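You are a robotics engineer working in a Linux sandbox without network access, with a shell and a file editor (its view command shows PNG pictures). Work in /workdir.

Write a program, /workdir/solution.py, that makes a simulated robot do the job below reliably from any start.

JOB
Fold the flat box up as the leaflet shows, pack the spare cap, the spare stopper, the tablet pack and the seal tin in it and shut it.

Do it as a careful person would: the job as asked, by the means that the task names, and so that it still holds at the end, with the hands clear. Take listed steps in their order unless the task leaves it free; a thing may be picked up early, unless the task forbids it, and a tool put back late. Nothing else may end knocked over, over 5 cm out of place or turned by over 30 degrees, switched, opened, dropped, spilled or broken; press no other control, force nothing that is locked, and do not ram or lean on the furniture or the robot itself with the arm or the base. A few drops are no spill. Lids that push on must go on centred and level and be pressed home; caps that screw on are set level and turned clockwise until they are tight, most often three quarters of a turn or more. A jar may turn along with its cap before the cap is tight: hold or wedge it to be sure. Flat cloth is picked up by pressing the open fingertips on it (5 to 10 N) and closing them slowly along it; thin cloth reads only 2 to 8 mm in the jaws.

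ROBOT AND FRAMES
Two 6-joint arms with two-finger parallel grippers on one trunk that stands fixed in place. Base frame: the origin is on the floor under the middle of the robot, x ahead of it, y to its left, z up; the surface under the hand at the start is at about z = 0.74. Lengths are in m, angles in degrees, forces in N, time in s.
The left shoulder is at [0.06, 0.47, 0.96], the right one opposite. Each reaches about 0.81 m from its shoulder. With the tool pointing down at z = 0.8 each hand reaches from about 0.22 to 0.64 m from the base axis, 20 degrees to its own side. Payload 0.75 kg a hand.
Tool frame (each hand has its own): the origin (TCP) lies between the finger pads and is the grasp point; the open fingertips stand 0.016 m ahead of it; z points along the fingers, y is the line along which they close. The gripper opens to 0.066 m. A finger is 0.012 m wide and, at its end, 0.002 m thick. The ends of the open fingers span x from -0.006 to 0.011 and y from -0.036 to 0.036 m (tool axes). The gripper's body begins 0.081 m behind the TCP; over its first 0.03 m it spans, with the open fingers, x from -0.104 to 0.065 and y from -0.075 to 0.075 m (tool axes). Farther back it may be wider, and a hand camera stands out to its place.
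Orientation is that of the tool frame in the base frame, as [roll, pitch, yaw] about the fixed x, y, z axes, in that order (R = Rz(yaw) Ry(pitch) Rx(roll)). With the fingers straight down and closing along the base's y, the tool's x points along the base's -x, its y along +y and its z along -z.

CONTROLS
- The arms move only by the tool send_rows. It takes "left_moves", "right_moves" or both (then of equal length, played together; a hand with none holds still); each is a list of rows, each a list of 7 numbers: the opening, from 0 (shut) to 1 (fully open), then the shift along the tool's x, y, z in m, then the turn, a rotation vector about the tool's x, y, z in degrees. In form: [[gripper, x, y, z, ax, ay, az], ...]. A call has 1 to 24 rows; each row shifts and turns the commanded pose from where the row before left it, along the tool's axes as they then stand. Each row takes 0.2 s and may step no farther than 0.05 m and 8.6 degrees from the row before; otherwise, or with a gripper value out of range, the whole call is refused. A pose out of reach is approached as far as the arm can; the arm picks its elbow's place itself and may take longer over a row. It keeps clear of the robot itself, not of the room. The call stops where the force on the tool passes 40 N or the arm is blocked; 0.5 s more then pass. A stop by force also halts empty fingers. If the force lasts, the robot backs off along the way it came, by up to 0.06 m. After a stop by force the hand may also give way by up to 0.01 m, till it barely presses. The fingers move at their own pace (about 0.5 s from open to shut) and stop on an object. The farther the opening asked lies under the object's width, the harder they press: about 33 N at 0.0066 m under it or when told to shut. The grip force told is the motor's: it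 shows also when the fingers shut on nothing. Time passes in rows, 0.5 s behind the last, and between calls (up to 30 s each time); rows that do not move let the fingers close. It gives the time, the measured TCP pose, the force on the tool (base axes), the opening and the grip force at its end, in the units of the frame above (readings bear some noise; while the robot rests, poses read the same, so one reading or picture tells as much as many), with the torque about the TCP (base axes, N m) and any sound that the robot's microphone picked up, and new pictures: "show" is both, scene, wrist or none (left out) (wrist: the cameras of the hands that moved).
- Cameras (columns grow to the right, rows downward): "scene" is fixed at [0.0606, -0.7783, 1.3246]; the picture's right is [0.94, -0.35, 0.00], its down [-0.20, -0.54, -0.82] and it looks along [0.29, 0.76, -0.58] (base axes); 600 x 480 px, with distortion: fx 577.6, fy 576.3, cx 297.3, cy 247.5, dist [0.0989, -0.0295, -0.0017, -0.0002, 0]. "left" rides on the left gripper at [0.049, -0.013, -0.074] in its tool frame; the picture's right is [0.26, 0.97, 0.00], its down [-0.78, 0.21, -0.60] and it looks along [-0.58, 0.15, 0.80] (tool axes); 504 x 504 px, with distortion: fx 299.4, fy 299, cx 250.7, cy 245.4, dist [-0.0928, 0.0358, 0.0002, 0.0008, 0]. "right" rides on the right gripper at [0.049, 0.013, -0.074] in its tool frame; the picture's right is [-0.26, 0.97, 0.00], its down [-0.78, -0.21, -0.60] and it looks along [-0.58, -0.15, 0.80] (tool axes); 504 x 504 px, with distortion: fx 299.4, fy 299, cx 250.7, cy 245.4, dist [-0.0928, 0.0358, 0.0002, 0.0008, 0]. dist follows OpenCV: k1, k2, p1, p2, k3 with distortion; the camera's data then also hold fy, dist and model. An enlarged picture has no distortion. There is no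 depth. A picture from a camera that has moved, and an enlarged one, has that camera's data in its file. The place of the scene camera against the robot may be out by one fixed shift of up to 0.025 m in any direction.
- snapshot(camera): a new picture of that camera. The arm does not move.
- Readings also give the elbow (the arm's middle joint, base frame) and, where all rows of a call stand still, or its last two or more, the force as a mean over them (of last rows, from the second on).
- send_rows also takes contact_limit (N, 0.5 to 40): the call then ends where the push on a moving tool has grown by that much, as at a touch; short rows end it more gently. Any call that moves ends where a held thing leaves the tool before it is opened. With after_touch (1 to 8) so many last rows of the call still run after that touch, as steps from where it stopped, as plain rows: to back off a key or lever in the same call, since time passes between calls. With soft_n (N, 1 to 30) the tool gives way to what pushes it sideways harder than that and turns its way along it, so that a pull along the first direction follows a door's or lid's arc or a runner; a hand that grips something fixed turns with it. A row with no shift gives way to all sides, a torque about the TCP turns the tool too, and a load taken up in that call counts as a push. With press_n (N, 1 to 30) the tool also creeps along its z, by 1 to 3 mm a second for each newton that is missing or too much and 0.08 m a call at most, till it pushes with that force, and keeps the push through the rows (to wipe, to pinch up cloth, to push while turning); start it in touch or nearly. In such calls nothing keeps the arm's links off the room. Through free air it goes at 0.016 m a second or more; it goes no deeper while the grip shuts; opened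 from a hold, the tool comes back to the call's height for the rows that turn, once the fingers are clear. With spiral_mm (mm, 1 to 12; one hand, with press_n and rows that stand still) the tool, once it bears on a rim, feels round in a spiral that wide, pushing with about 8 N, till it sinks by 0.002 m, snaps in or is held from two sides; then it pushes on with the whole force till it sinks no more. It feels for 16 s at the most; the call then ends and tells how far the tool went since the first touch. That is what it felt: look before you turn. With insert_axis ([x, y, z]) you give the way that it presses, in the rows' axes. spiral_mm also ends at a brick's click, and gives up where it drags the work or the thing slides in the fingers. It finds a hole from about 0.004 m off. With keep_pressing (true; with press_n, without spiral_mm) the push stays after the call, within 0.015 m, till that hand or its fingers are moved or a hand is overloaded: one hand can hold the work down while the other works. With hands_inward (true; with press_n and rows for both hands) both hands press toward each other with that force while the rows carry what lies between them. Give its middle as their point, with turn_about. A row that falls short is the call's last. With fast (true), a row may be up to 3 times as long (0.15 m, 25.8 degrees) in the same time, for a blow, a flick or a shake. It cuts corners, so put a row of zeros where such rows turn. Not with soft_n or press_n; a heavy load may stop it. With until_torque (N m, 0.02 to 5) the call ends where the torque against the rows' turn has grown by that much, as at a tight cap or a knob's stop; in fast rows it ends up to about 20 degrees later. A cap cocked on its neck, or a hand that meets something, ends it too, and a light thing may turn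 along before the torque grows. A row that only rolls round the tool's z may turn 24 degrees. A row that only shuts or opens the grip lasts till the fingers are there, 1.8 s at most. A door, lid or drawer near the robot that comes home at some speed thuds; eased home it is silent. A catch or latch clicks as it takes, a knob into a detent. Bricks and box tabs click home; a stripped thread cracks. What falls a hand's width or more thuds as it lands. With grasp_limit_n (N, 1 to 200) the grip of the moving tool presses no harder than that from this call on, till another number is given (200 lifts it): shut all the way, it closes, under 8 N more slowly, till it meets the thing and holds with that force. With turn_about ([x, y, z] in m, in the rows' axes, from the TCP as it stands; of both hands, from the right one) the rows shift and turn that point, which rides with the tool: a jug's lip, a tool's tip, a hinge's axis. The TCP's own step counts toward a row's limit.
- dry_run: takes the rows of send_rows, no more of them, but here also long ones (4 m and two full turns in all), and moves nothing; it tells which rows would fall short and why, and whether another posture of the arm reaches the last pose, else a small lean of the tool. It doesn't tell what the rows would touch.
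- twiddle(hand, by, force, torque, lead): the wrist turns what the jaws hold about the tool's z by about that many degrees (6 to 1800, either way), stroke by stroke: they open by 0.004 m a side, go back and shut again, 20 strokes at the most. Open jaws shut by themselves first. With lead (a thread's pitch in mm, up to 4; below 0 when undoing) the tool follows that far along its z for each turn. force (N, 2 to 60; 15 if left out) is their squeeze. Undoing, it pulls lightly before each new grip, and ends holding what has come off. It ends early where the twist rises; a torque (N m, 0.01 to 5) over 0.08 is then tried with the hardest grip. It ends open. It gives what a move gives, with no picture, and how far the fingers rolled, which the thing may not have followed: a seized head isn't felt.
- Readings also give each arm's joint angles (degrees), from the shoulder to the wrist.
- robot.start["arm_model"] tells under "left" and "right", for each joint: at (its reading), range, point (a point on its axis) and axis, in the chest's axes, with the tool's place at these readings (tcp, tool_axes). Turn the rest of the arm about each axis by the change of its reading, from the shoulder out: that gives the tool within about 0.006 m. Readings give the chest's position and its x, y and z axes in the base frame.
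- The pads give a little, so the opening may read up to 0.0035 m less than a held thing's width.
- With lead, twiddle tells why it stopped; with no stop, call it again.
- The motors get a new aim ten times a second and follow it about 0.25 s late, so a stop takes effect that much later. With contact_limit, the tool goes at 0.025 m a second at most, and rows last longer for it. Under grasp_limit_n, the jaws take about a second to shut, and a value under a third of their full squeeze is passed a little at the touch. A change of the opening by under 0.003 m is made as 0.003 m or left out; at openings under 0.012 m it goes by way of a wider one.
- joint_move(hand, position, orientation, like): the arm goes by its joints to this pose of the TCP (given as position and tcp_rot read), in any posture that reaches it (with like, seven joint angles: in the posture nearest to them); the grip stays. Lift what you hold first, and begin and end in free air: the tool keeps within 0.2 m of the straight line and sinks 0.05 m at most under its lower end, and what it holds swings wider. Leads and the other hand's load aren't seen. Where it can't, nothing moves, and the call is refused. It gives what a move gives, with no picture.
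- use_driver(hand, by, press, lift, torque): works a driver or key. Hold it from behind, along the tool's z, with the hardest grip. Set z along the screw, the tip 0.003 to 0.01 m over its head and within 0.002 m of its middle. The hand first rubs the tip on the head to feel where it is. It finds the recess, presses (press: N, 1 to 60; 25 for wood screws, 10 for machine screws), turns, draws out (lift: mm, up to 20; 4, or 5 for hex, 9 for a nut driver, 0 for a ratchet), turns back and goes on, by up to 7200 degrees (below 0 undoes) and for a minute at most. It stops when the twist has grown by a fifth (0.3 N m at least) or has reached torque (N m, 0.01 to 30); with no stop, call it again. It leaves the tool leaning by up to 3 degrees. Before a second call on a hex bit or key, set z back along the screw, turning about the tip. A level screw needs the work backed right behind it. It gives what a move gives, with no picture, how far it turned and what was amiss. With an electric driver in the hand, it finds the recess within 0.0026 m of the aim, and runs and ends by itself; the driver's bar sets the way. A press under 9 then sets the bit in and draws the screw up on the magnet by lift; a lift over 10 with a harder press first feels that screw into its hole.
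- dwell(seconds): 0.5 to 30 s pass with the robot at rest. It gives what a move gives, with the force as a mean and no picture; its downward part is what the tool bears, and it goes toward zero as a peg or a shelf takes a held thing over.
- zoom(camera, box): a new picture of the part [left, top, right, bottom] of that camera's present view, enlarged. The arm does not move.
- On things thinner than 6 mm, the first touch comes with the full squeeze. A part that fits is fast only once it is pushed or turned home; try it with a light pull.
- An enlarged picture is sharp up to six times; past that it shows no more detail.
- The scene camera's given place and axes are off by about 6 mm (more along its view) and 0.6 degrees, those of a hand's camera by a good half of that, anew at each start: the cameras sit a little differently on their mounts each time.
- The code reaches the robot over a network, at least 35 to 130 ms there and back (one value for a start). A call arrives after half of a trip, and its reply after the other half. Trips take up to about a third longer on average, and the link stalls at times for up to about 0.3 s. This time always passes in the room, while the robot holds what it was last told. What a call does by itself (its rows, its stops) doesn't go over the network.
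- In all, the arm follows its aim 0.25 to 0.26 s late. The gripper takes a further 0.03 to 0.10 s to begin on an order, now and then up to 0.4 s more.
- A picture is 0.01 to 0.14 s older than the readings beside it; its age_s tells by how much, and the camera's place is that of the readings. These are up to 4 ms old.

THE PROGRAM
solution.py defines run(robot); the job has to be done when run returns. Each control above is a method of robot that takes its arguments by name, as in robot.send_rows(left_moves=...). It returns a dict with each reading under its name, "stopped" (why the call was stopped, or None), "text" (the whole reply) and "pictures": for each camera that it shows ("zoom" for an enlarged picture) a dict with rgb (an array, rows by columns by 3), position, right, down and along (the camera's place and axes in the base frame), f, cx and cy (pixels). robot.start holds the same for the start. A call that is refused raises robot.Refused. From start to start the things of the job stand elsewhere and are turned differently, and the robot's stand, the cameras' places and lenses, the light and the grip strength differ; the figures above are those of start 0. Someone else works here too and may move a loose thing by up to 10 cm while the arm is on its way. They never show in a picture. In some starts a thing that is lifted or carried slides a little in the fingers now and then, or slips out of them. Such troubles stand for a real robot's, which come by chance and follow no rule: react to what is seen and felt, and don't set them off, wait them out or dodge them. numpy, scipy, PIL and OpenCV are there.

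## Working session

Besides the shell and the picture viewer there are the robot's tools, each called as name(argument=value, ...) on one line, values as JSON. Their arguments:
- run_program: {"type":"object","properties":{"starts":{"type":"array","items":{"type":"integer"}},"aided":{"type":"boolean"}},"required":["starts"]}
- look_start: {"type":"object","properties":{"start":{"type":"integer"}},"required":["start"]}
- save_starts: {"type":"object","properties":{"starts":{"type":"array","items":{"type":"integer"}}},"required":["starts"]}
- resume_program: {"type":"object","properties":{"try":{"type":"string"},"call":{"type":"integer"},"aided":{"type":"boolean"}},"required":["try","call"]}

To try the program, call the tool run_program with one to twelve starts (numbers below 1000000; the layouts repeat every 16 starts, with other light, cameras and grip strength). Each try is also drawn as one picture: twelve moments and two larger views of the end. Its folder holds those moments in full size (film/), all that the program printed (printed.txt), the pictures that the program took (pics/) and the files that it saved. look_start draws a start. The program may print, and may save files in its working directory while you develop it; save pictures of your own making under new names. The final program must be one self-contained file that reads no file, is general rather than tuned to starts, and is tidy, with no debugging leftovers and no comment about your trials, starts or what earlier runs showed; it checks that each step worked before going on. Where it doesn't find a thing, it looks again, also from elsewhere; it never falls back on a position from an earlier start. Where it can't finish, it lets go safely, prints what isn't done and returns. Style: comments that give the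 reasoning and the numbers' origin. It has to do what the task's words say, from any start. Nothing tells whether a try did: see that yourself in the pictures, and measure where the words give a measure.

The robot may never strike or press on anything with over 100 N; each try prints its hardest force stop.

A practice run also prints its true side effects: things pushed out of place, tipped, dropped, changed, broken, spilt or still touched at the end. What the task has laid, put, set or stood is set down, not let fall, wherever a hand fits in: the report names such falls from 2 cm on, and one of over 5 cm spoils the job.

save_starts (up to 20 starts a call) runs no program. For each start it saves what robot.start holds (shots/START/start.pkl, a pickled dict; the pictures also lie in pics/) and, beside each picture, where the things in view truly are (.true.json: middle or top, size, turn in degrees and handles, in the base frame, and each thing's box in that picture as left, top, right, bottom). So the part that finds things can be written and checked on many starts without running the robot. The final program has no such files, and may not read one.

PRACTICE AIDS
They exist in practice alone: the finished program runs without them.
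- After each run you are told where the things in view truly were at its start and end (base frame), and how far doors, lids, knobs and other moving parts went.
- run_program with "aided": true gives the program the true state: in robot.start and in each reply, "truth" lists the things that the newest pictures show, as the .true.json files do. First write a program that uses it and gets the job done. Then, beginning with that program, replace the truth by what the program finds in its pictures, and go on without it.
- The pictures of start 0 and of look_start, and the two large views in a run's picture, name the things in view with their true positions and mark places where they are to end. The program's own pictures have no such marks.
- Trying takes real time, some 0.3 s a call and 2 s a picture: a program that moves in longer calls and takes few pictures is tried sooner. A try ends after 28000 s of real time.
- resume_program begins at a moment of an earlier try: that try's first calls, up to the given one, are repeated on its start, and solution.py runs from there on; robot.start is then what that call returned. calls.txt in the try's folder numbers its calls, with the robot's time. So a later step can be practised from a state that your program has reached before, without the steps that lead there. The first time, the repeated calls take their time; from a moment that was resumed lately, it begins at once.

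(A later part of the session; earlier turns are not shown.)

```bash
cd /workdir/dev; cat core.py box.py
```

```text
import cv2
import numpy as np
from scipy.ndimage import gaussian_filter1d, map_coordinates
from scipy.spatial.transform import Rotation

# ----------------------------------------------------------------------------------------------
# Small geometry.  Lengths are in mm throughout, except in the robot's own calls.
# ----------------------------------------------------------------------------------------------
HANDS = ("left", "right")
TABLE = 740.0
UP = np.array([0.0, 0.0, 1.0])
DOWN = np.diag([-1.0, 1.0, -1.0])
rad, deg = np.radians, np.degrees


def vec(*a):
    return np.array(a, float)


def unit(v):
    v = np.asarray(v, float)
    return v / (np.linalg.norm(v) + 1e-12)


def rot_y(a):
    c, s = np.cos(a), np.sin(a)
    return np.array([[c, 0, s], [0, 1, 0], [-s, 0, c]])


def rot_z(a):
    c, s = np.cos(a), np.sin(a)
    return np.array([[c, -s, 0], [s, c, 0], [0, 0, 1]])


def expm(w):
    return cv2.Rodrigues(np.asarray(w, float))[0]


def logm(R):
    return Rotation.from_matrix(R).as_rotvec()


def tool(z, y):
    """Tool axes with the fingers along z that close as nearly along y as they can."""
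    z = unit(z)
    y = unit(y - z * (z @ y))
    return np.column_stack([np.cross(y, z), y, z])


class Trouble(Exception):
    """A step could not be done."""


# ----------------------------------------------------------------------------------------------
# The arms
# ----------------------------------------------------------------------------------------------
# Links as robot.start["arm_model"] gives them with all joints at zero.
TURNS = (rot_z, rot_y, rot_y, rot_z, rot_y, rot_z)
LINKS = np.array([[0, 0, 0], [59.55, 0, 300], [0, 0, 200], [0, 0, 100], [0, 0, 104.7], [0, 0, 95]])
UPPER, CRANK = np.hypot(59.55, 300), np.arctan2(59.55, 300)
FORE, HAND = 300.0, 199.7
# The joints' ranges less a margin for the lag; the elbow is straight at 11 degrees.
Q_LOW, Q_HIGH = rad([-170, -100, 22, -171, -101, -171]), rad([170, 66, 172, 171, 122, 171])
# Servo gains (N m / rad) and dry friction as a play (degrees) of this kind of arm.
GAIN = vec(70, 265, 250, 55, 70, 15)
PLAY = rad([0.05, 0.78, 0.35, 0.1, 0.15, 0.15])
SAG = rad(0.12)                 # rad per N m of own weight at the shoulder and the elbow
TIP = 16.0                      # fingertips ahead of the TCP
SPAN = 66.0                     # widest opening


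def chain(q):
    """Pose of the TCP from the shoulder, and the joints' places and axes."""
    R, p, places, axes = np.eye(3), np.zeros(3), [], []
    for turn, link, a in zip(TURNS, LINKS, q):
        places.append(p)
        axes.append(R[:, 2 if turn is rot_z else 1])
        R = R @ turn(a)
        p = p + R @ link
    return p, R, np.array(places), np.array(axes)


def unchain(p, R, near):
    """Joint angles for a TCP pose from the shoulder, with the wrist's posture nearest to `near`."""
    w = p - HAND * R[:, 2]
    c = (w @ w - UPPER ** 2 - FORE ** 2) / (2 * UPPER * FORE)
    bend = np.arccos(np.clip(c, -1, 1))
    waist = np.arctan2(w[1], w[0])
    lift = np.arctan2(np.hypot(w[0], w[1]), w[2]) - np.arctan2(FORE * np.sin(bend), UPPER + FORE * np.cos(bend))
    W = (rot_z(waist) @ rot_y(lift + bend)).T @ R
    both = [vec(waist, lift - CRANK, bend + CRANK, np.arctan2(s * W[1, 2], s * W[0, 2]),
                s * np.arccos(np.clip(W[2, 2], -1, 1)), np.arctan2(s * W[2, 1], -s * W[2, 0])) for s in (1, -1)]
    return min(both, key=lambda q: np.abs(q - near)[3:5].sum())


def within(q):
    return bool((q > Q_LOW).all() and (q < Q_HIGH).all())


def sag(q):
    """How far the arm's own weight (about 0.8, 0.7 and 0.9 kg a link) pulls the joints down."""
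    p, R, places, _ = chain(q)
    reach = np.hypot(*np.array([0.68 * places[2], places[3], p - 125 * R[:, 2], places[2]])[:, :2].T) / 1000
    mass = vec(0.8, 0.7, 0.9)
    return SAG * 9.81 * vec(0, mass @ reach[:3], mass[1:] @ (reach[1:3] - reach[3]), 0, 0, 0)


class Pose:
    """Where a hand is to be: a point of the tool (`at`, tool axes) at p, the opening g in mm, and a push in N."""

    def __init__(self, p, R, g, at=(0, 0, TIP), push=(0, 0, 0), lead=1.0):
        self.p, self.R, self.g, self.lead = np.array(p, float), R, float(g), lead
        self.at, self.push = np.array(at, float), np.array(push, float)

    @property
    def tcp(self):
        return self.p - self.R @ self.at

    def but(self, shift=(0, 0, 0), **changes):
        new = Pose(**{**vars(self), **changes})
        new.p = new.p + shift
        return new

    def toward(self, other, t):
        at = self.at + t * (other.at - self.at)
        return Pose(self.p + t * (other.p - self.p), self.R @ expm(t * logm(self.R.T @ other.R)),
                    self.g + t * (other.g - self.g), at, self.push + t * (other.push - self.push), other.lead)


class Arm:
    """One arm: what its motors read, what it was told, and where its hand truly is."""

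    def __init__(self, name, reading):
        self.name = name
        self.side = 1 if name == "left" else -1
        self.shoulder = vec(60, 470 * self.side, 0) + 1000 * np.array(reading["chest position"])
        # Errors that the pictures reveal: 6 joint zeros, the base's shift and tilt, the camera's shift and turn.
        self.errors = np.zeros(17)
        self.q = self.angles(reading)
        self.read(reading)
        # The first command points straight down, at the place that the sagging arm hangs under.
        self.told = (chain(self.q - sag(self.q))[0], DOWN.copy())
        self.bias, self.slack, self.aim = np.zeros(6), np.zeros(6), self.q.copy()
        self.goal = Pose(*self.true(), SPAN, at=(0, 0, 0))

    def angles(self, reading):
        return rad(np.delete(reading[self.name + "_joint angles"], 2)) * vec(-self.side, 1, 1, -self.side, 1, -self.side)

    def read(self, reading):
        # The pose is read more finely than the joints, so the angles come from it.
        R = Rotation.from_euler("xyz", reading[self.name + "_tcp_rot"], degrees=True).as_matrix()
        rough = self.angles(reading)
        q = unchain(1000 * np.array(reading[self.name + "_position"]) - self.shoulder, R, rough)
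        self.q = q if np.abs(q - rough).max() < rad(0.6) else rough
        self.width = 1000 * reading[self.name + "_width"]
        self.force = np.array(reading[self.name + "_contact_force"])

    def true(self, q=None, errors=None):
        """The TCP's true pose for these motor angles."""
        e = self.errors if errors is None else errors
        p, R = chain((self.q if q is None else q) + e[:6])[:2]
        B = expm([e[9], e[10], 0])
        return self.shoulder + e[6:9] + B @ p, B @ R

    def point(self, at=None):
        p, R = self.true()
        return p + R @ (self.goal.at if at is None else np.asarray(at, float))

    def solve(self, pose, near=None):
        e = self.errors
        B = expm([e[9], e[10], 0])
        near = self.aim if near is None else near
        return unchain(B.T @ (pose.tcp - self.shoulder - e[6:9]), B.T @ pose.R, near + e[:6]) - e[:6]

    def rows(self, q, pose):
        """Rows that bring the motors to q: the command leads by the play, the sag and the wanted push."""
        self.slack = np.clip(self.slack + (q - self.aim) / rad(0.15), -1, 1)
        self.aim = q
        p, R, places, axes = chain(q)
        lever = np.cross(axes, p + R @ pose.at - places) / 1000
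        p, R = chain(q + self.bias + PLAY * self.slack * pose.lead - sag(q) + lever @ pose.push / GAIN)[:2]
        p0, R0 = self.told
        self.told = (p, R)
        return p - p0, R0, logm(R0.T @ R)

    def learn(self):
        """In free air, what is left between aim and reading is the command's own offset."""
        self.bias += 0.6 * np.clip(self.aim - self.q, -rad(1.5), rad(1.5)) * (np.abs(self.slack) > 0.9)


class Mover:
    """Plays paths for one or both hands."""

    def __init__(self, robot):
        self.robot = robot
        self.reading = robot.start
        self.arms = {h: Arm(h, robot.start) for h in HANDS}

    def take(self, reading):
        self.reading = reading
        for arm in self.arms.values():
            arm.read(reading)

    def straight(self, arm, poses, pace):
        """Joint angles along straight lines through the poses, at `pace` mm a row at the most."""
        path, last, q = [], arm.goal, arm.aim
        for pose in poses:
            last = Pose(last.tcp + last.R @ pose.at, last.R, last.g, pose.at, last.push)
            n = max(np.linalg.norm(pose.p - last.p) / pace, deg(np.linalg.norm(logm(last.R.T @ pose.R))) / min(7, pace),
                    np.linalg.norm(pose.push - last.push) / 4, abs(pose.g - last.g) / max(2 * pace, 8), 1)
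            n = int(np.ceil(n))
            for i in range(1, n + 1):
                step = last.toward(pose, i / n)
                q = arm.solve(step, q)
                if not within(q):
                    raise Trouble(f"the {arm.name} arm does not reach {step.p.round()} {deg(q).round()}")
                path.append((q, step))
            last = pose
        return path

    def by_joints(self, arm, pose, q=None):
        """Joint angles on the shortest way in joint space; for free air."""
        q = arm.solve(pose) if q is None else q
        if not within(q):
            raise Trouble(f"the {arm.name} arm does not reach {pose.p.round()}")
        n = int(max(np.linalg.norm(pose.tcp - arm.goal.tcp) / 35, deg(np.abs(q - arm.aim)).max() / 7)) + 1
        return [(arm.aim + (q - arm.aim) * i / n, pose.but(g=arm.goal.g + (pose.g - arm.goal.g) * i / n))
                for i in range(1, n + 1)]

    def play(self, paths, rest=0, **options):
        """Sends the paths, stretched to one length, in as many calls as they need."""
        n = max(len(path) for path in paths.values())
        rows = {h: [] for h in paths}
        for i in range(n + rest):
            steps = {}
            for h, path in paths.items():
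                q, pose = path[min((i + 1) * len(path) // n, len(path)) - 1] if (i + 1) * len(path) >= n else (self.arms[h].aim, self.arms[h].goal)
                steps[h] = self.arms[h].rows(q, pose) + (pose.g,)
                self.arms[h].goal = pose
            parts = int(max(max(np.linalg.norm(d) / 48, deg(np.linalg.norm(w)) / 8.4) for d, _, w, _ in steps.values())) + 1
            for h, (d, R, w, g) in steps.items():
                for k in range(parts):
                    shift = (R @ expm(w * k / parts)).T @ d / parts / 1000
                    rows[h].append([float(x) for x in (np.clip(g / SPAN, 0, 1), *shift, *deg(w / parts))])
        total = len(next(iter(rows.values())))
        for i in range(0, total, 24):
            self.take(self.robot.send_rows(**{h + "_moves": r[i:i + 24] for h, r in rows.items()}, **options))
            if self.reading["stopped"]:
                self.after_stop(paths)
                return False
        return True

    def after_stop(self, hands):
        """A stop drops the rest of the call and leaves the command where the hand is."""
        for h in hands:
            arm = self.arms[h]
            arm.told = chain(arm.q - sag(arm.q))[:2]
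            arm.aim, arm.slack, arm.bias = arm.q.copy(), np.zeros(6), np.zeros(6)
            arm.goal = Pose(*arm.true(), arm.goal.g, at=(0, 0, 0))

    def go(self, pace=30, rest=0, free=False, **targets):
        options = {k: targets.pop(k) for k in list(targets) if k not in HANDS}
        paths = {h: self.straight(self.arms[h], t if isinstance(t, list) else [t], pace) for h, t in targets.items()}
        done = self.play(paths, rest, **options)
        if free and done:
            for h in targets:
                self.arms[h].learn()
        return done

# ----------------------------------------------------------------------------------------------
# The box.  Its frame: origin on the table under the middle of the base, u along the front wall
# (away from the robot), v toward the front wall, z up.  Points of a panel are named by their
# place in the flat blank.
# ----------------------------------------------------------------------------------------------
CARD = 3.0
NEAR, FAR = -1, 1
# Each panel: its parent, the direction that leads away from its crease, the crease's distance from the middle.
CREASES = {"front": ("base", (0, 1), 74.2), "top": ("front", (0, 1), 117.2), "inner": ("top", (0, 1), 124.0),
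           "back": ("base", (0, -1), 74.1), "lid": ("back", (0, -1), 117.0), "flap": ("lid", (0, -1), 254.9)}
for _s in (NEAR, FAR):
    CREASES["side", _s] = ("base", (_s, 0), 91.5)
    CREASES["front ear", _s] = (("side", _s), (0, 1), 70.8)
    CREASES["back ear", _s] = (("side", _s), (0, -1), 70.8)
    CREASES["wing", _s] = ("lid", (_s, 0), 86.9)


class Box:
    """Where the box lies and how far each crease is bent (degrees)."""

    def __init__(self, centre, yaw, angles=()):
        self.centre, self.yaw = vec(centre[0], centre[1], TABLE), float(yaw)
        self.angles = {**dict.fromkeys(CREASES, 0.0), **dict(angles)}

    def bent(self, angles):
        return Box(self.centre, self.yaw, {**self.angles, **dict(angles)})

    def frame(self, panel="base"):
        """(R, t) that takes the flat blank's points of this panel to the robot's base frame."""
        if panel == "base":
            return rot_z(rad(self.yaw)), self.centre
        parent, out, distance = CREASES[panel]
        R, t = self.frame(parent)
        hinge = vec(out[0] * distance, out[1] * distance, CARD / 2)
        turn = expm(rad(self.angles[panel]) * vec(out[1], -out[0], 0))
        return R @ turn, t + R @ (hinge - turn @ hinge)

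    def at(self, u, v, z=0.0, panel="base"):
        R, t = self.frame(panel)
        return t + R @ vec(u, v, z)

    def way(self, u, v, z=0.0, panel="base"):
        return self.frame(panel)[0] @ vec(u, v, z)

    def local(self, p):
        return rot_z(rad(self.yaw)).T @ (p - self.centre)
```

```bash
cd /workdir/dev; cat fold.py exphead.py exp.py b.sh dbg.py
```

```text
# ----------------------------------------------------------------------------------------------
# Folding
# ----------------------------------------------------------------------------------------------
def other(hand):
    return HANDS[hand == "left"]


class Crease:
    """Axes at one place of a crease: `out` along the unbent panel, `up` off it, `side` along the crease."""

    def __init__(self, box, panel, along, toward):
        parent, out, distance = CREASES[panel]
        place = vec(*out) * distance + along * np.abs(out[::-1])
        self.origin = box.at(*place, CARD / 2, parent)
        self.out, self.up = box.way(*out, 0, parent), box.way(0, 0, 1, parent)
        self.axis = np.cross(self.out, self.up)
        self.side = self.axis * np.sign(self.axis @ toward)

    def at(self, out, up):
        return self.origin + out * self.out + up * self.up

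    def turn(self, angle):
        return expm(rad(angle) * self.axis)

    def hand(self, lean_out, lean_side, roll=1):
        """Fingers that close across the crease; returns the axes and which finger (sign of y) is the outer one."""
        z = -(self.up + np.tan(rad(lean_side)) * self.side)
        R = self.turn(-lean_out) @ tool(z, np.cross(z, -roll * self.side))
        return R, np.sign(R[:, 1] @ self.out)


class Folder(Mover):
    def lift_clear(self, *hands, height=90):
        goals = {}
        for h in hands:
            goal = self.arms[h].goal.but(push=(0, 0, 0), lead=1)
            goals[h] = [goal.but(shift=4 * UP), goal.but(shift=max(TABLE + height - goal.p[2], 5) * UP)]
        self.go(pace=20, **goals)

    def hover(self, **poses):
        """Through free air, by the joints, to poses that are clear of everything."""
        self.play({h: self.by_joints(self.arms[h], p) for h, p in poses.items()})
        for h in poses:
            self.arms[h].learn()

    def stand_by(self, *hands):
        self.hover(**{h: Pose(vec(330, 300 * self.arms[h].side, TABLE + 150), rot_z(rad(-30 * self.arms[h].side)) @ DOWN, SPAN) for h in hands})

    def holder(self, hand, u, v, panel="base", lean=38, g=30):
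        """The pose in which a hand pins a flat panel, leaning to its own side to leave room for the other."""
        own = self.box.way(0, self.arms[hand].side)
        z = -(UP + np.tan(rad(lean)) * own)
        return Pose(self.box.at(u, v, CARD + 6 * np.sin(rad(lean)), panel), tool(z, np.cross(z, -own)), g)

    def pin(self, hand, pose, force=24):
        self.hover(**{hand: pose.but(shift=80 * UP)})
        self.go(**{hand: pose.but(shift=15 * UP)}, free=True)
        self.go(**{hand: [pose, pose.but(push=-force * UP, lead=0)]}, pace=6)

    def crease(self, hand, panel, along):
        return Crease(self.box, panel, along, self.box.way(*self.arms[hand].side * vec(0.01, 1)))

    def pinch_up(self, hand, panel, along, width, peak=36, lean=0):
        c = self.crease(hand, panel, along)
        arm = self.arms[hand]
        R, outer = c.hand(0, lean, -1)
        foot = c.at(width - 61, 6 * np.sin(rad(lean)) + CARD / 2)

        def pose(tilt, g=SPAN, share=0.0, up=0.0, press=26, apart=SPAN, shove=0):
            turned = c.turn(tilt) @ R
            return Pose(foot + up * UP + turned[:, 1] * outer * apart * share, turned, g,
                        (0, outer * apart * (share - 0.5), TIP), -press * UP - shove * c.out, press == 0)

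        def heights():
            return np.array([arm.point((0, s * outer * arm.width / 2, TIP))[2] for s in (-1, 1)])

        self.hover(**{hand: pose(2, up=80, press=0)})
        self.go(**{hand: pose(2, up=12, press=0)}, pace=20, free=True)
        self.go(**{hand: [pose(2, press=0), pose(2)]}, pace=5)
        floor = heights()
        self.go(**{hand: pose(-7, share=1, up=4.5, press=22)}, pace=3)
        floor[1] = heights()[1]
        level = deg((floor[1] - floor[0]) / SPAN)
        for _ in range(4):
            self.go(**{hand: pose(level, share=0.2)}, pace=2)
            off = heights() - floor
            if off[0] < 0.25 and off[1] < 0.6:
                break
            level -= deg((off[1] - off[0] - 0.2) / SPAN)
        self.go(**{hand: pose(level, 53, 0.1, apart=61)}, pace=50, grasp_limit_n=14)
        self.note(("squeezed", round(level, 1), _, self.reading[hand + "_finger_force"]))
        inside = arm.width - width
        foot = foot + c.out * ((arm.point((0, -outer * arm.width / 2, TIP)) - foot) @ c.out)

        def bent(a, under, **more):
            reach = vec(inside + width * np.cos(rad(a)), width * np.sin(rad(a)))
            apart = np.hypot(*reach)
            return pose(level + deg(np.arctan2(reach[1], reach[0])), min(apart - under, SPAN), apart=apart, **more)

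        self.go(**{hand: [bent(3, 10, shove=3.5), bent(7, 10, shove=7)]}, pace=50)
        self.go(**{hand: [bent(a, 13, shove=7) for a in np.arange(8, peak + 1, 1.75)]}, pace=50, rest=5, grasp_limit_n=21)
        self.note(("peak", self.reading[hand + "_finger_force"]))
        self.go(**{hand: [bent(peak - 8, 8, press=22), bent(peak - 20, 0, press=14), bent(peak - 24, -7, press=8)]}, pace=4)
        clear = bent(peak - 24, -9, press=0)
        self.go(**{hand: [clear.but(shift=4 * UP), clear.but(shift=70 * UP + 5 * c.out)]}, pace=15)

    def push_over(self, hand, panel, along, width, top, lean_out=8, lean_side=20):
        c = self.crease(hand, panel, along)
        R, outer = c.hand(lean_out, lean_side)
        rest = 6 * np.sin(rad(lean_side))
        held = self.arms[other(hand)].goal
        first = self.box.angles[panel]
        tip = lambda out, up, push=(0, 0, 0): Pose(c.at(out, up + rest), R, SPAN, (0, outer * SPAN / 2, TIP), push)
        edge = width * np.cos(rad(first))
        self.hover(**{hand: tip(edge + 9, 80)})
        self.go(**{hand: tip(edge + 9, 4)}, pace=15, free=True)

        def arc(a):
            push = c.turn(a) @ (5 * c.up - np.interp(a, (30, 65), (6, 0)) * c.out)
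            under = np.interp(a, (30, 90), (max(width * np.sin(rad(first)) - 4, 6), 11))
            a = rad(a)
            if a < np.pi / 2:
                return tip(width * np.cos(a) + 1.5, width * np.sin(a) - under, push)
            return tip((width - under) * np.cos(a) + 1.5 * np.sin(a), (width - under) * np.sin(a) - 1.5 * np.cos(a), push)

        def play(poses, pace):
            self.go(**{hand: poses, other(hand): [held.but(push=held.push - 0.7 * p.push * vec(1, 1, 0)) for p in poses]}, pace=pace)

        play([arc(first).but(push=(0, 0, 0)), arc(first).but(push=-7 * c.out)], 5)
        self.note("edge")
        play([arc(a) for a in np.linspace(first, 60, 4)], 4)
        self.note("60")
        play([arc(a) for a in np.linspace(60, top, 8)], 5)
        self.note("top")
        self.robot.dwell(seconds=4)
        self.note("held")
        play([arc(a).but(push=(0, 0, 0)) for a in np.linspace(top, 0.59 * top - 12, 5)], 8)
        self.lift_clear(hand)
        self.box = self.box.bent({panel: 0.59 * top})

    def drag(self, centre, yaw):
        """Both hands press on the blank, far apart, and slide it."""
        spots = {"left": (0, -8), "right": (0, -185)}
        goal = Box(centre, yaw, self.box.angles)
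        start = self.box
        poses = {h: self.holder(h, *spots[h], lean=20) for h in HANDS}
        self.go(**{h: p.but(shift=40 * UP) for h, p in poses.items()}, free=True)
        self.go(**{h: [p, p.but(push=-11 * UP, lead=0)] for h, p in poses.items()}, pace=8)
        for _ in range(2):
            self.box = goal
            ends = {h: self.holder(h, *spots[h], lean=20) for h in HANDS}
            self.go(**{h: p.but(push=-11 * UP + 3.5 * unit(p.p - poses[h].p), lead=0) for h, p in ends.items()}, pace=8)
            self.note("dragged")
            break
        self.go(**{h: p.but(push=-8 * UP, lead=0) for h, p in ends.items()}, pace=8)
        self.lift_clear(*HANDS)

    def grasp_axes(self, hand, p, across=None):
        """The most upright hand that reaches p, leaning toward its shoulder if it has to."""
        arm = self.arms[hand]
        back = unit((arm.shoulder - p) * vec(1, 1, 0))
        for lean in range(0, 50, 5):
            y = np.cross(UP, back) if across is None else across
            R = tool(-(UP + np.tan(rad(lean)) * (back - y * (y @ back))), y)
            R = min((R, R * vec(-1, -1, 1)), key=lambda R: abs(arm.solve(Pose(p, R, 0))[5]))
            if all(within(q) and q[2] > rad(35) for q in (arm.solve(Pose(p + up * UP, R, 0)) for up in (0, 70))):
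                return R
        raise Trouble("out of reach")

    def shift_item(self, hand, source, target, width, across=None):
        R = self.grasp_axes(hand, source, across)
        pose = Pose(source, R, SPAN)
        self.go(**{hand: pose.but(shift=70 * UP)}, free=True)
        self.go(**{hand: pose}, pace=12)
        self.go(**{hand: pose.but(g=0)}, pace=50, grasp_limit_n=10)
        self.note("gripped")
        there = Pose(target, R, 0)
        self.go(**{hand: [pose.but(shift=40 * UP, g=0), there.but(shift=40 * UP), there]}, pace=15)
        self.go(**{hand: there.but(g=SPAN)}, pace=50)
        self.lift_clear(hand)

    def fold_ear(self, hand, ear, top=145, lean=15, radius=36):
        """The shut fingers sweep round the ear's crease like a peg."""
        c = self.crease(hand, ear, ear[1] * 126)
        own = self.box.way(-0.3, self.arms[hand].side)
        z = -(UP + np.tan(rad(lean)) * unit(own))
        R = tool(z, np.cross(z, self.box.way(0, self.arms[hand].side)))

        def peg(a, off=9.5, push=0):
            T = c.turn(a)
            return Pose(c.origin + T @ (radius * c.out - off * c.up), R, 0, (0, 0, TIP - 12), T @ c.up * push)

        first = self.box.angles[ear]
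        self.hover(**{hand: peg(first, 20).but(shift=55 * UP)})
        self.go(**{hand: peg(first, 20)}, pace=15, free=True)
        self.go(**{hand: [peg(a, push=1.5) for a in np.linspace(first, top, 11)]}, pace=7)
        self.note("top")
        self.robot.dwell(seconds=4)
        self.note("held")
        self.go(**{hand: [peg(a) for a in np.linspace(top, 0.59 * top - 15, 5)]}, pace=10)
        self.lift_clear(hand)
        self.box = self.box.bent({ear: 0.59 * top})

    def on_inner(self, angles, g=0, lean=45, force=0, radius=33, off=1.5, finger=-1):
        """The left hand's inner fingertip on the inner wall's outer face, for these angles of the three creases."""
        box = self.box.bent(zip(("front", "top", "inner"), angles))
        R = tool(-(UP + np.tan(rad(lean)) * box.way(0, 1)), box.way(0, 1))
        return Pose(box.at(38, 124 + radius, CARD / 2 - off, "inner"), R, g, (0, finger * g / 2 - 1, TIP), force * box.way(0, 0, 1, "inner"))

    def against(self, hand, poses, pace, share=0.7, **options):
        """Moves one hand while the other, which pins the box, leans against its push."""
        held = self.arms[other(hand)].goal
        down = held.push * UP
        self.go(**{hand: poses, other(hand): [held.but(push=down - share * p.push * vec(1, 1, 0)) for p in poses]}, pace=pace, **options)

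    def clamp_side(self):
        """The right hand clamps the near side upright, its inner fingertip pinning the base."""
        c = self.crease("right", ("side", NEAR), -12)
        R, outer = c.hand(-3, 20)
        tip = lambda g, up, press=0: Pose(c.at(-4.5, up + 3.5), R, g, (0, -outer * g / 2, TIP), -press * UP, press == 0)
        self.hover(right=tip(44, 90).but(shift=-8 * c.out))
        self.go(right=[tip(44, 45).but(shift=-8 * c.out), tip(44, 8).but(shift=-2 * c.out)], pace=15, free=True)
        self.go(right=[tip(44, 0), tip(44, 0, 20)], pace=6)
        self.note("pressed")
        self.go(right=[tip(g, 0, 20) for g in (36, 28, 20, 12, 4, 0)], pace=8, grasp_limit_n=20)
        self.note("clamped")

    def roll_front(self):
        outer = lambda angles, lean, force=0, **more: self.on_inner(angles, 36, lean, force, finger=1, **more)
        start = outer((0, 0, 0), 48, radius=50)
        self.hover(left=start.but(shift=80 * UP))
        self.go(left=start.but(shift=12 * UP), free=True)
        self.go(left=[start.but(shift=UP), outer((0, 0, 0), 48, 0, radius=34).but(shift=UP)], pace=5)
        self.note("under")
        for steps in ((((3, 14, 8), 48, 2), ((12, 20, 12), 48, 3), ((25, 22, 13), 45, 3)),
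                      (((40, 22, 13), 40, 3), ((55, 22, 13), 35, 3)),
                      (((70, 22, 13), 30, 3), ((88, 24, 14), 30, 4)),
                      (((89, 40, 17), 30, 6), ((89, 55, 18), 30, 6)),
                      (((89, 75, 20), 30, 6),)):
            self.against("left", [outer(*s) for s in steps], 6, 0.5)
            self.note(steps[-1])
        self.robot.dwell(seconds=2)
        self.against("left", [outer(a, 30) for a in ((85, 60, 15), (65, 48, 10), (45, 38, 6))], 10)
        self.note("back")
        self.go(left=self.arms["left"].goal.but(shift=self.box.way(0, 15, 30)))
        self.look(False)
        first = [self.box.angles[k] for k in ("front", "top", "inner")]
        self.go(left=[self.on_inner(first, 36, 25, off=15).but(shift=20 * UP), self.on_inner(first, 36, 25, off=10)], pace=15)
        for steps in (((first, 36, 25, 0), ((70, 55, 13), 40, 20, 3), ((88, 65, 17), 45, 15, 5)),
                      (((89, 75, 20), 45, 10, 6),),
                      (((89, 92, 28), 44, 6, 7),),
                      ):
            self.against("left", [self.on_inner(*s) for s in steps], 5, 0.5, grasp_limit_n=12)
            self.note(steps[-1])
        self.mark("hooked")
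        self.tuck()

    def tuck(self):
        def step(angles, g, out, down, lean=0):
            p = self.on_inner(angles, g, lean)
            self.against("left", [p.but(push=self.box.way(0, out, -down), lead=0)], 4, 0.6, grasp_limit_n=12)
            self.note((angles, g, out, down))
        step((89, 92, 45), 37, 4, 8)
        step((90, 92, 60), 30, 4, 8)
        pinch = Pose(self.box.at(38, 70.5, 17), self.arms["left"].goal.R, 0, push=-4 * UP, lead=0)
        self.against("left", [pinch.but(g=22), pinch], 50, grasp_limit_n=20)
        self.note("pinched")
        held = self.arms["right"].goal
        self.go(right=[held.but(g=44, push=(0, 0, 0))], pace=10)
        self.go(right=[held.but(g=44, push=(0, 0, 0), shift=self.box.way(10, 0, 60))], pace=15)
        self.note("unclamped")
        z = -self.box.way(-0.62, -0.3, 1)
        R = tool(z, np.cross(z, self.box.way(0, 1)))
        R = min((R, R * vec(-1, -1, 1)), key=lambda R: abs(self.arms["right"].solve(Pose(self.box.at(-60, 69, 49), R, 0))[5]))
        press = Pose(self.box.at(-60, 69, 49), R, 0)
        self.hover(right=press.but(shift=self.box.way(-60, -60, 60)))
        self.go(right=press.but(shift=20 * UP), pace=20, free=True)
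        self.go(right=press, pace=6)
        self.note("on top")
        for f in (8, 16, 24):
            self.go(right=press.but(push=-f * UP, lead=0), pace=6)
            self.note(f)
        self.close_up()
        self.go(left=pinch.but(g=30, push=(0, 0, 0)), pace=50)
        self.note("opened")
        self.go(right=press.but(shift=30 * UP), pace=10)
        self.note("released")
        self.close_up()
        self.lift_clear("left", "right")
        self.box = self.box.bent({"front": 90, "top": 90, "inner": 90})
CAL={4:{'left':np.r_[rad([0.93,0.64,0.45,-3.39,-0.79,0.79]),1.15,4.14,-.38,rad([-.77,-.47]),[0]*6],'right':np.r_[rad([-0.61,-0.75,-0.37,1.54,0.23,2.65]),.56,1.3,-.22,rad([-.07,1.08]),[0]*6]}}
def run(robot):
    robot=Spy(robot)
    try: main(robot)
    except Quit: pass
    except Exception:
        import traceback; log(traceback.format_exc()[-900:])
    finally: robot.save()
TN={'front wall':'front','wall top':'top','inner wall':'inner','back wall':'back','lid':'lid','lid flap':'flap'}
for _s,_n in((FAR,'left'),(NEAR,'right')):
    TN.update({_n+' side':('side',_s),_n+' front ear':('front ear',_s),_n+' back ear':('back ear',_s),_n+' lid wing':('wing',_s)})
def true_box(r,old=None):
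    T=truth(r); b=T.get('flat box')
    ang=dict(old.angles) if old else {}
    ang.update({TN[n]:t['now'] for n,t in T.items() if n in TN})
    return Box(vec(*b['centre'])*1000,b['yaw']%360-180,ang) if b else old.bent(ang)
FAKE=False
class Dev(Folder):
    def __init__(s,robot):
        super().__init__(robot); s.shown={}
        for h in HANDS:
            s.arms[h].errors=CAL[4][h]; s.arms[h].goal=Pose(*s.arms[h].true(),66,at=(0,0,0))
        s.box=true_box(robot.start) if not FAKE else FAKE
    def play(s,paths,rest=0,**kw):
        if FAKE:
            t=check_paths(s,paths)
            if t: log('   CLEAR',sys._getframe(2).f_code.co_name,sys._getframe(2).f_lineno,t)
            for h,p in paths.items(): s.arms[h].aim=s.arms[h].q=p[-1][0]; s.arms[h].goal=p[-1][1]
            return True
        return super().play(paths,rest,**kw)
    def look(s,pic=True):
        if FAKE: return
        if pic: s.robot.snapshot(camera='scene')
        s.box=true_box(s.robot.rec[-1],s.box)
    def note(s,t,pic=False):
        if FAKE: return log(t)
        if pic: s.robot.snapshot(camera='scene')
        r=s.robot.rec[-1]; b=true_box(r,s.box); a=b.angles
        ch=' '.join(f"{k if isinstance(k,str) else k[0].replace(' ear','E')+'NxF'[k[1]+1]}={v:.{int(v<40)}f}" for k,v in a.items() if abs(v-s.shown.get(k,0))>=1.5)
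        s.shown.update({k:v for k,v in a.items() if abs(v-s.shown.get(k,0))>=1.5})
        f=lambda v:','.join(f'{x:.0f}' for x in v); W=s.box.frame()[0].T
        log(s.robot.n,t,'|',ch,'| box',f(b.centre[:2]),f'{b.yaw:.0f}','t',truth(r).get('flat box',{}).get('tilt'),'|',' '.join(f"{h[0]} {f(s.box.local(k.point()))} e {f(W@(k.point()-k.goal.p))} F {f(W@k.force)} w{k.width:.0f}" for h,k in s.arms.items()))
    def close_up(s,at=(0,66,15),half=50):
        if FAKE: return
        c=s.__dict__.setdefault('scam',None) or {k:v for k,v in s.robot.snapshot(camera='scene')['pictures']['scene'].items() if k!='rgb'}; s.scam=c
        X=(s.box.at(*at)/1000-c['position'])@np.array([c['right'],c['down'],c['along']]).T
        u,v=c['cx']+c['f']*X[0]/X[2],c['cy']+c['f']*X[1]/X[2]
        s.robot.zoom(camera='scene',box=[int(u-half),int(v-half*.8),int(u+half),int(v+half*.8)])
    def mark(s,name):
        if FAKE: return
        st={k:v for k,v in vars(s).items() if k not in('robot','reading')}
        st['arms']={h:{**vars(a),'goal':vars(a.goal)} for h,a in s.arms.items()}; st['box']=vars(s.box)
        pickle.dump((s.robot.n,st),open(f'mark_{name}.pkl','wb')); log('MARK',name,s.robot.n)
    def restore(s):
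        import base64
        s.robot.n,st=pickle.loads(base64.b64decode(STATE))
        for h,a in st.pop('arms').items():
            vars(s.arms[h]).update(a); s.arms[h].goal=Pose(**a['goal'])
        b=st.pop('box'); vars(s).update(st); s.box=Box(b['centre'],b['yaw'],b['angles'])
import sys
STATE=None
def main(robot):
    m=Dev(robot)
    if not FAKE: m.restore()
    else: m.box=m.box.bent({**{(k,s):88 for k in('side','front ear','back ear') for s in(NEAR,FAR)},'front':90,'top':90,'inner':90}); m.stand_by('left','right')
    m.look(); m.note('start')
    for s,to in ((NEAR,(410,95)),(FAR,(365,85))):
        m.hover(left=m.holder('left',0,-8,lean=20).but(shift=80*UP),right=m.holder('right',0,-185,lean=20).but(shift=80*UP))
        m.drag(to,0); m.stand_by('left'); m.look(False); m.note('dragged')
        m.pinch_up('right',('wing',s),-198,34.3,peak=30,lean=8*(s==FAR)); m.look(False); m.note('pinched'); m.stand_by('right')
        m.pin('left',m.holder('left',-s*10,-140,lean=28))
        m.push_over('right',('wing',s),-198,34.3,170,lean_side=20); m.look(False); m.note('over')
        m.lift_clear('left'); m.stand_by('left')
    m.mark('wings')
    m.pinch_up('right','flap',0,34.1,peak=30); m.look(False); m.note('pinched')
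    m.pin('left',m.holder('left',0,-140,lean=28))
    m.push_over('right','flap',0,34.1,170,lean_out=20,lean_side=0); m.look(False); m.note('over')
    m.lift_clear('left')
    m.stand_by('left','right'); m.note('end',True); m.mark('flap')
#!/bin/bash
# b.sh [markfile]: build the experiment, and run it on the fake robot with -f
cd /workdir/dev
cat core.py box.py fold.py dbg.py check.py exphead.py > ../solution.py
[ -n "$1" ] && echo "STATE='$(base64 -w0 $1)'" >> ../solution.py
cat exp.py >> ../solution.py

# ---- development only
import pickle
_LOG = []
def log(*a):
    if not _LOG: _LOG.append(open('log.txt', 'w'))
    print(*a, file=_LOG[0], flush=True)
np.set_printoptions(precision=1, suppress=True, linewidth=170)
def truth(r): return {t['name'].replace('flat box ', ''): t for t in r.get('truth', [])}
def angles(r):
    T = truth(r)
    return ' '.join(f"{''.join(w[0] for w in n.split())}={t['now']:.0f}" for n, t in sorted(T.items()) if 'now' in t and abs(t['now']) >= .5) + (f"  box {T['flat box']['centre']} {T['flat box']['yaw']} tilt {T['flat box']['tilt']}" if 'flat box' in T else '')
MAXSTOPS = 0
class Quit(BaseException): pass
class Spy:
    def __init__(s, robot): s._r = robot; s.start = robot.start; s.Refused = robot.Refused; s.n = 0; s.rec = []; s.keep('start', {}, robot.start)
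    def keep(s, name, kw, r):
        d = {k: v for k, v in r.items() if k not in ('pictures', 'text')}; d['call'] = name; d['n'] = s.n; d['kw'] = kw
        d['pics'] = {c: {k: v for k, v in p.items() if k != 'rgb'} for c, p in r.get('pictures', {}).items()}; s.rec.append(d)
    def __getattr__(s, name):
        def f(**kw):
            r = getattr(s._r, name)(**kw); s.n += 1; s.keep(name, kw, r)
            if r.get('stopped'):
                log('   STOP', s.n, r['stopped'][:110]); s.stops = s.__dict__.get('stops', 0) + 1
                if s.stops > MAXSTOPS: raise Quit()
            for k in r:
                if 'sound' in k or 'heard' in k: log('   SOUND', s.n, k, r[k])
            return r
        return f
    def save(s): pickle.dump(s.rec, open('rec.pkl', 'wb'))
```

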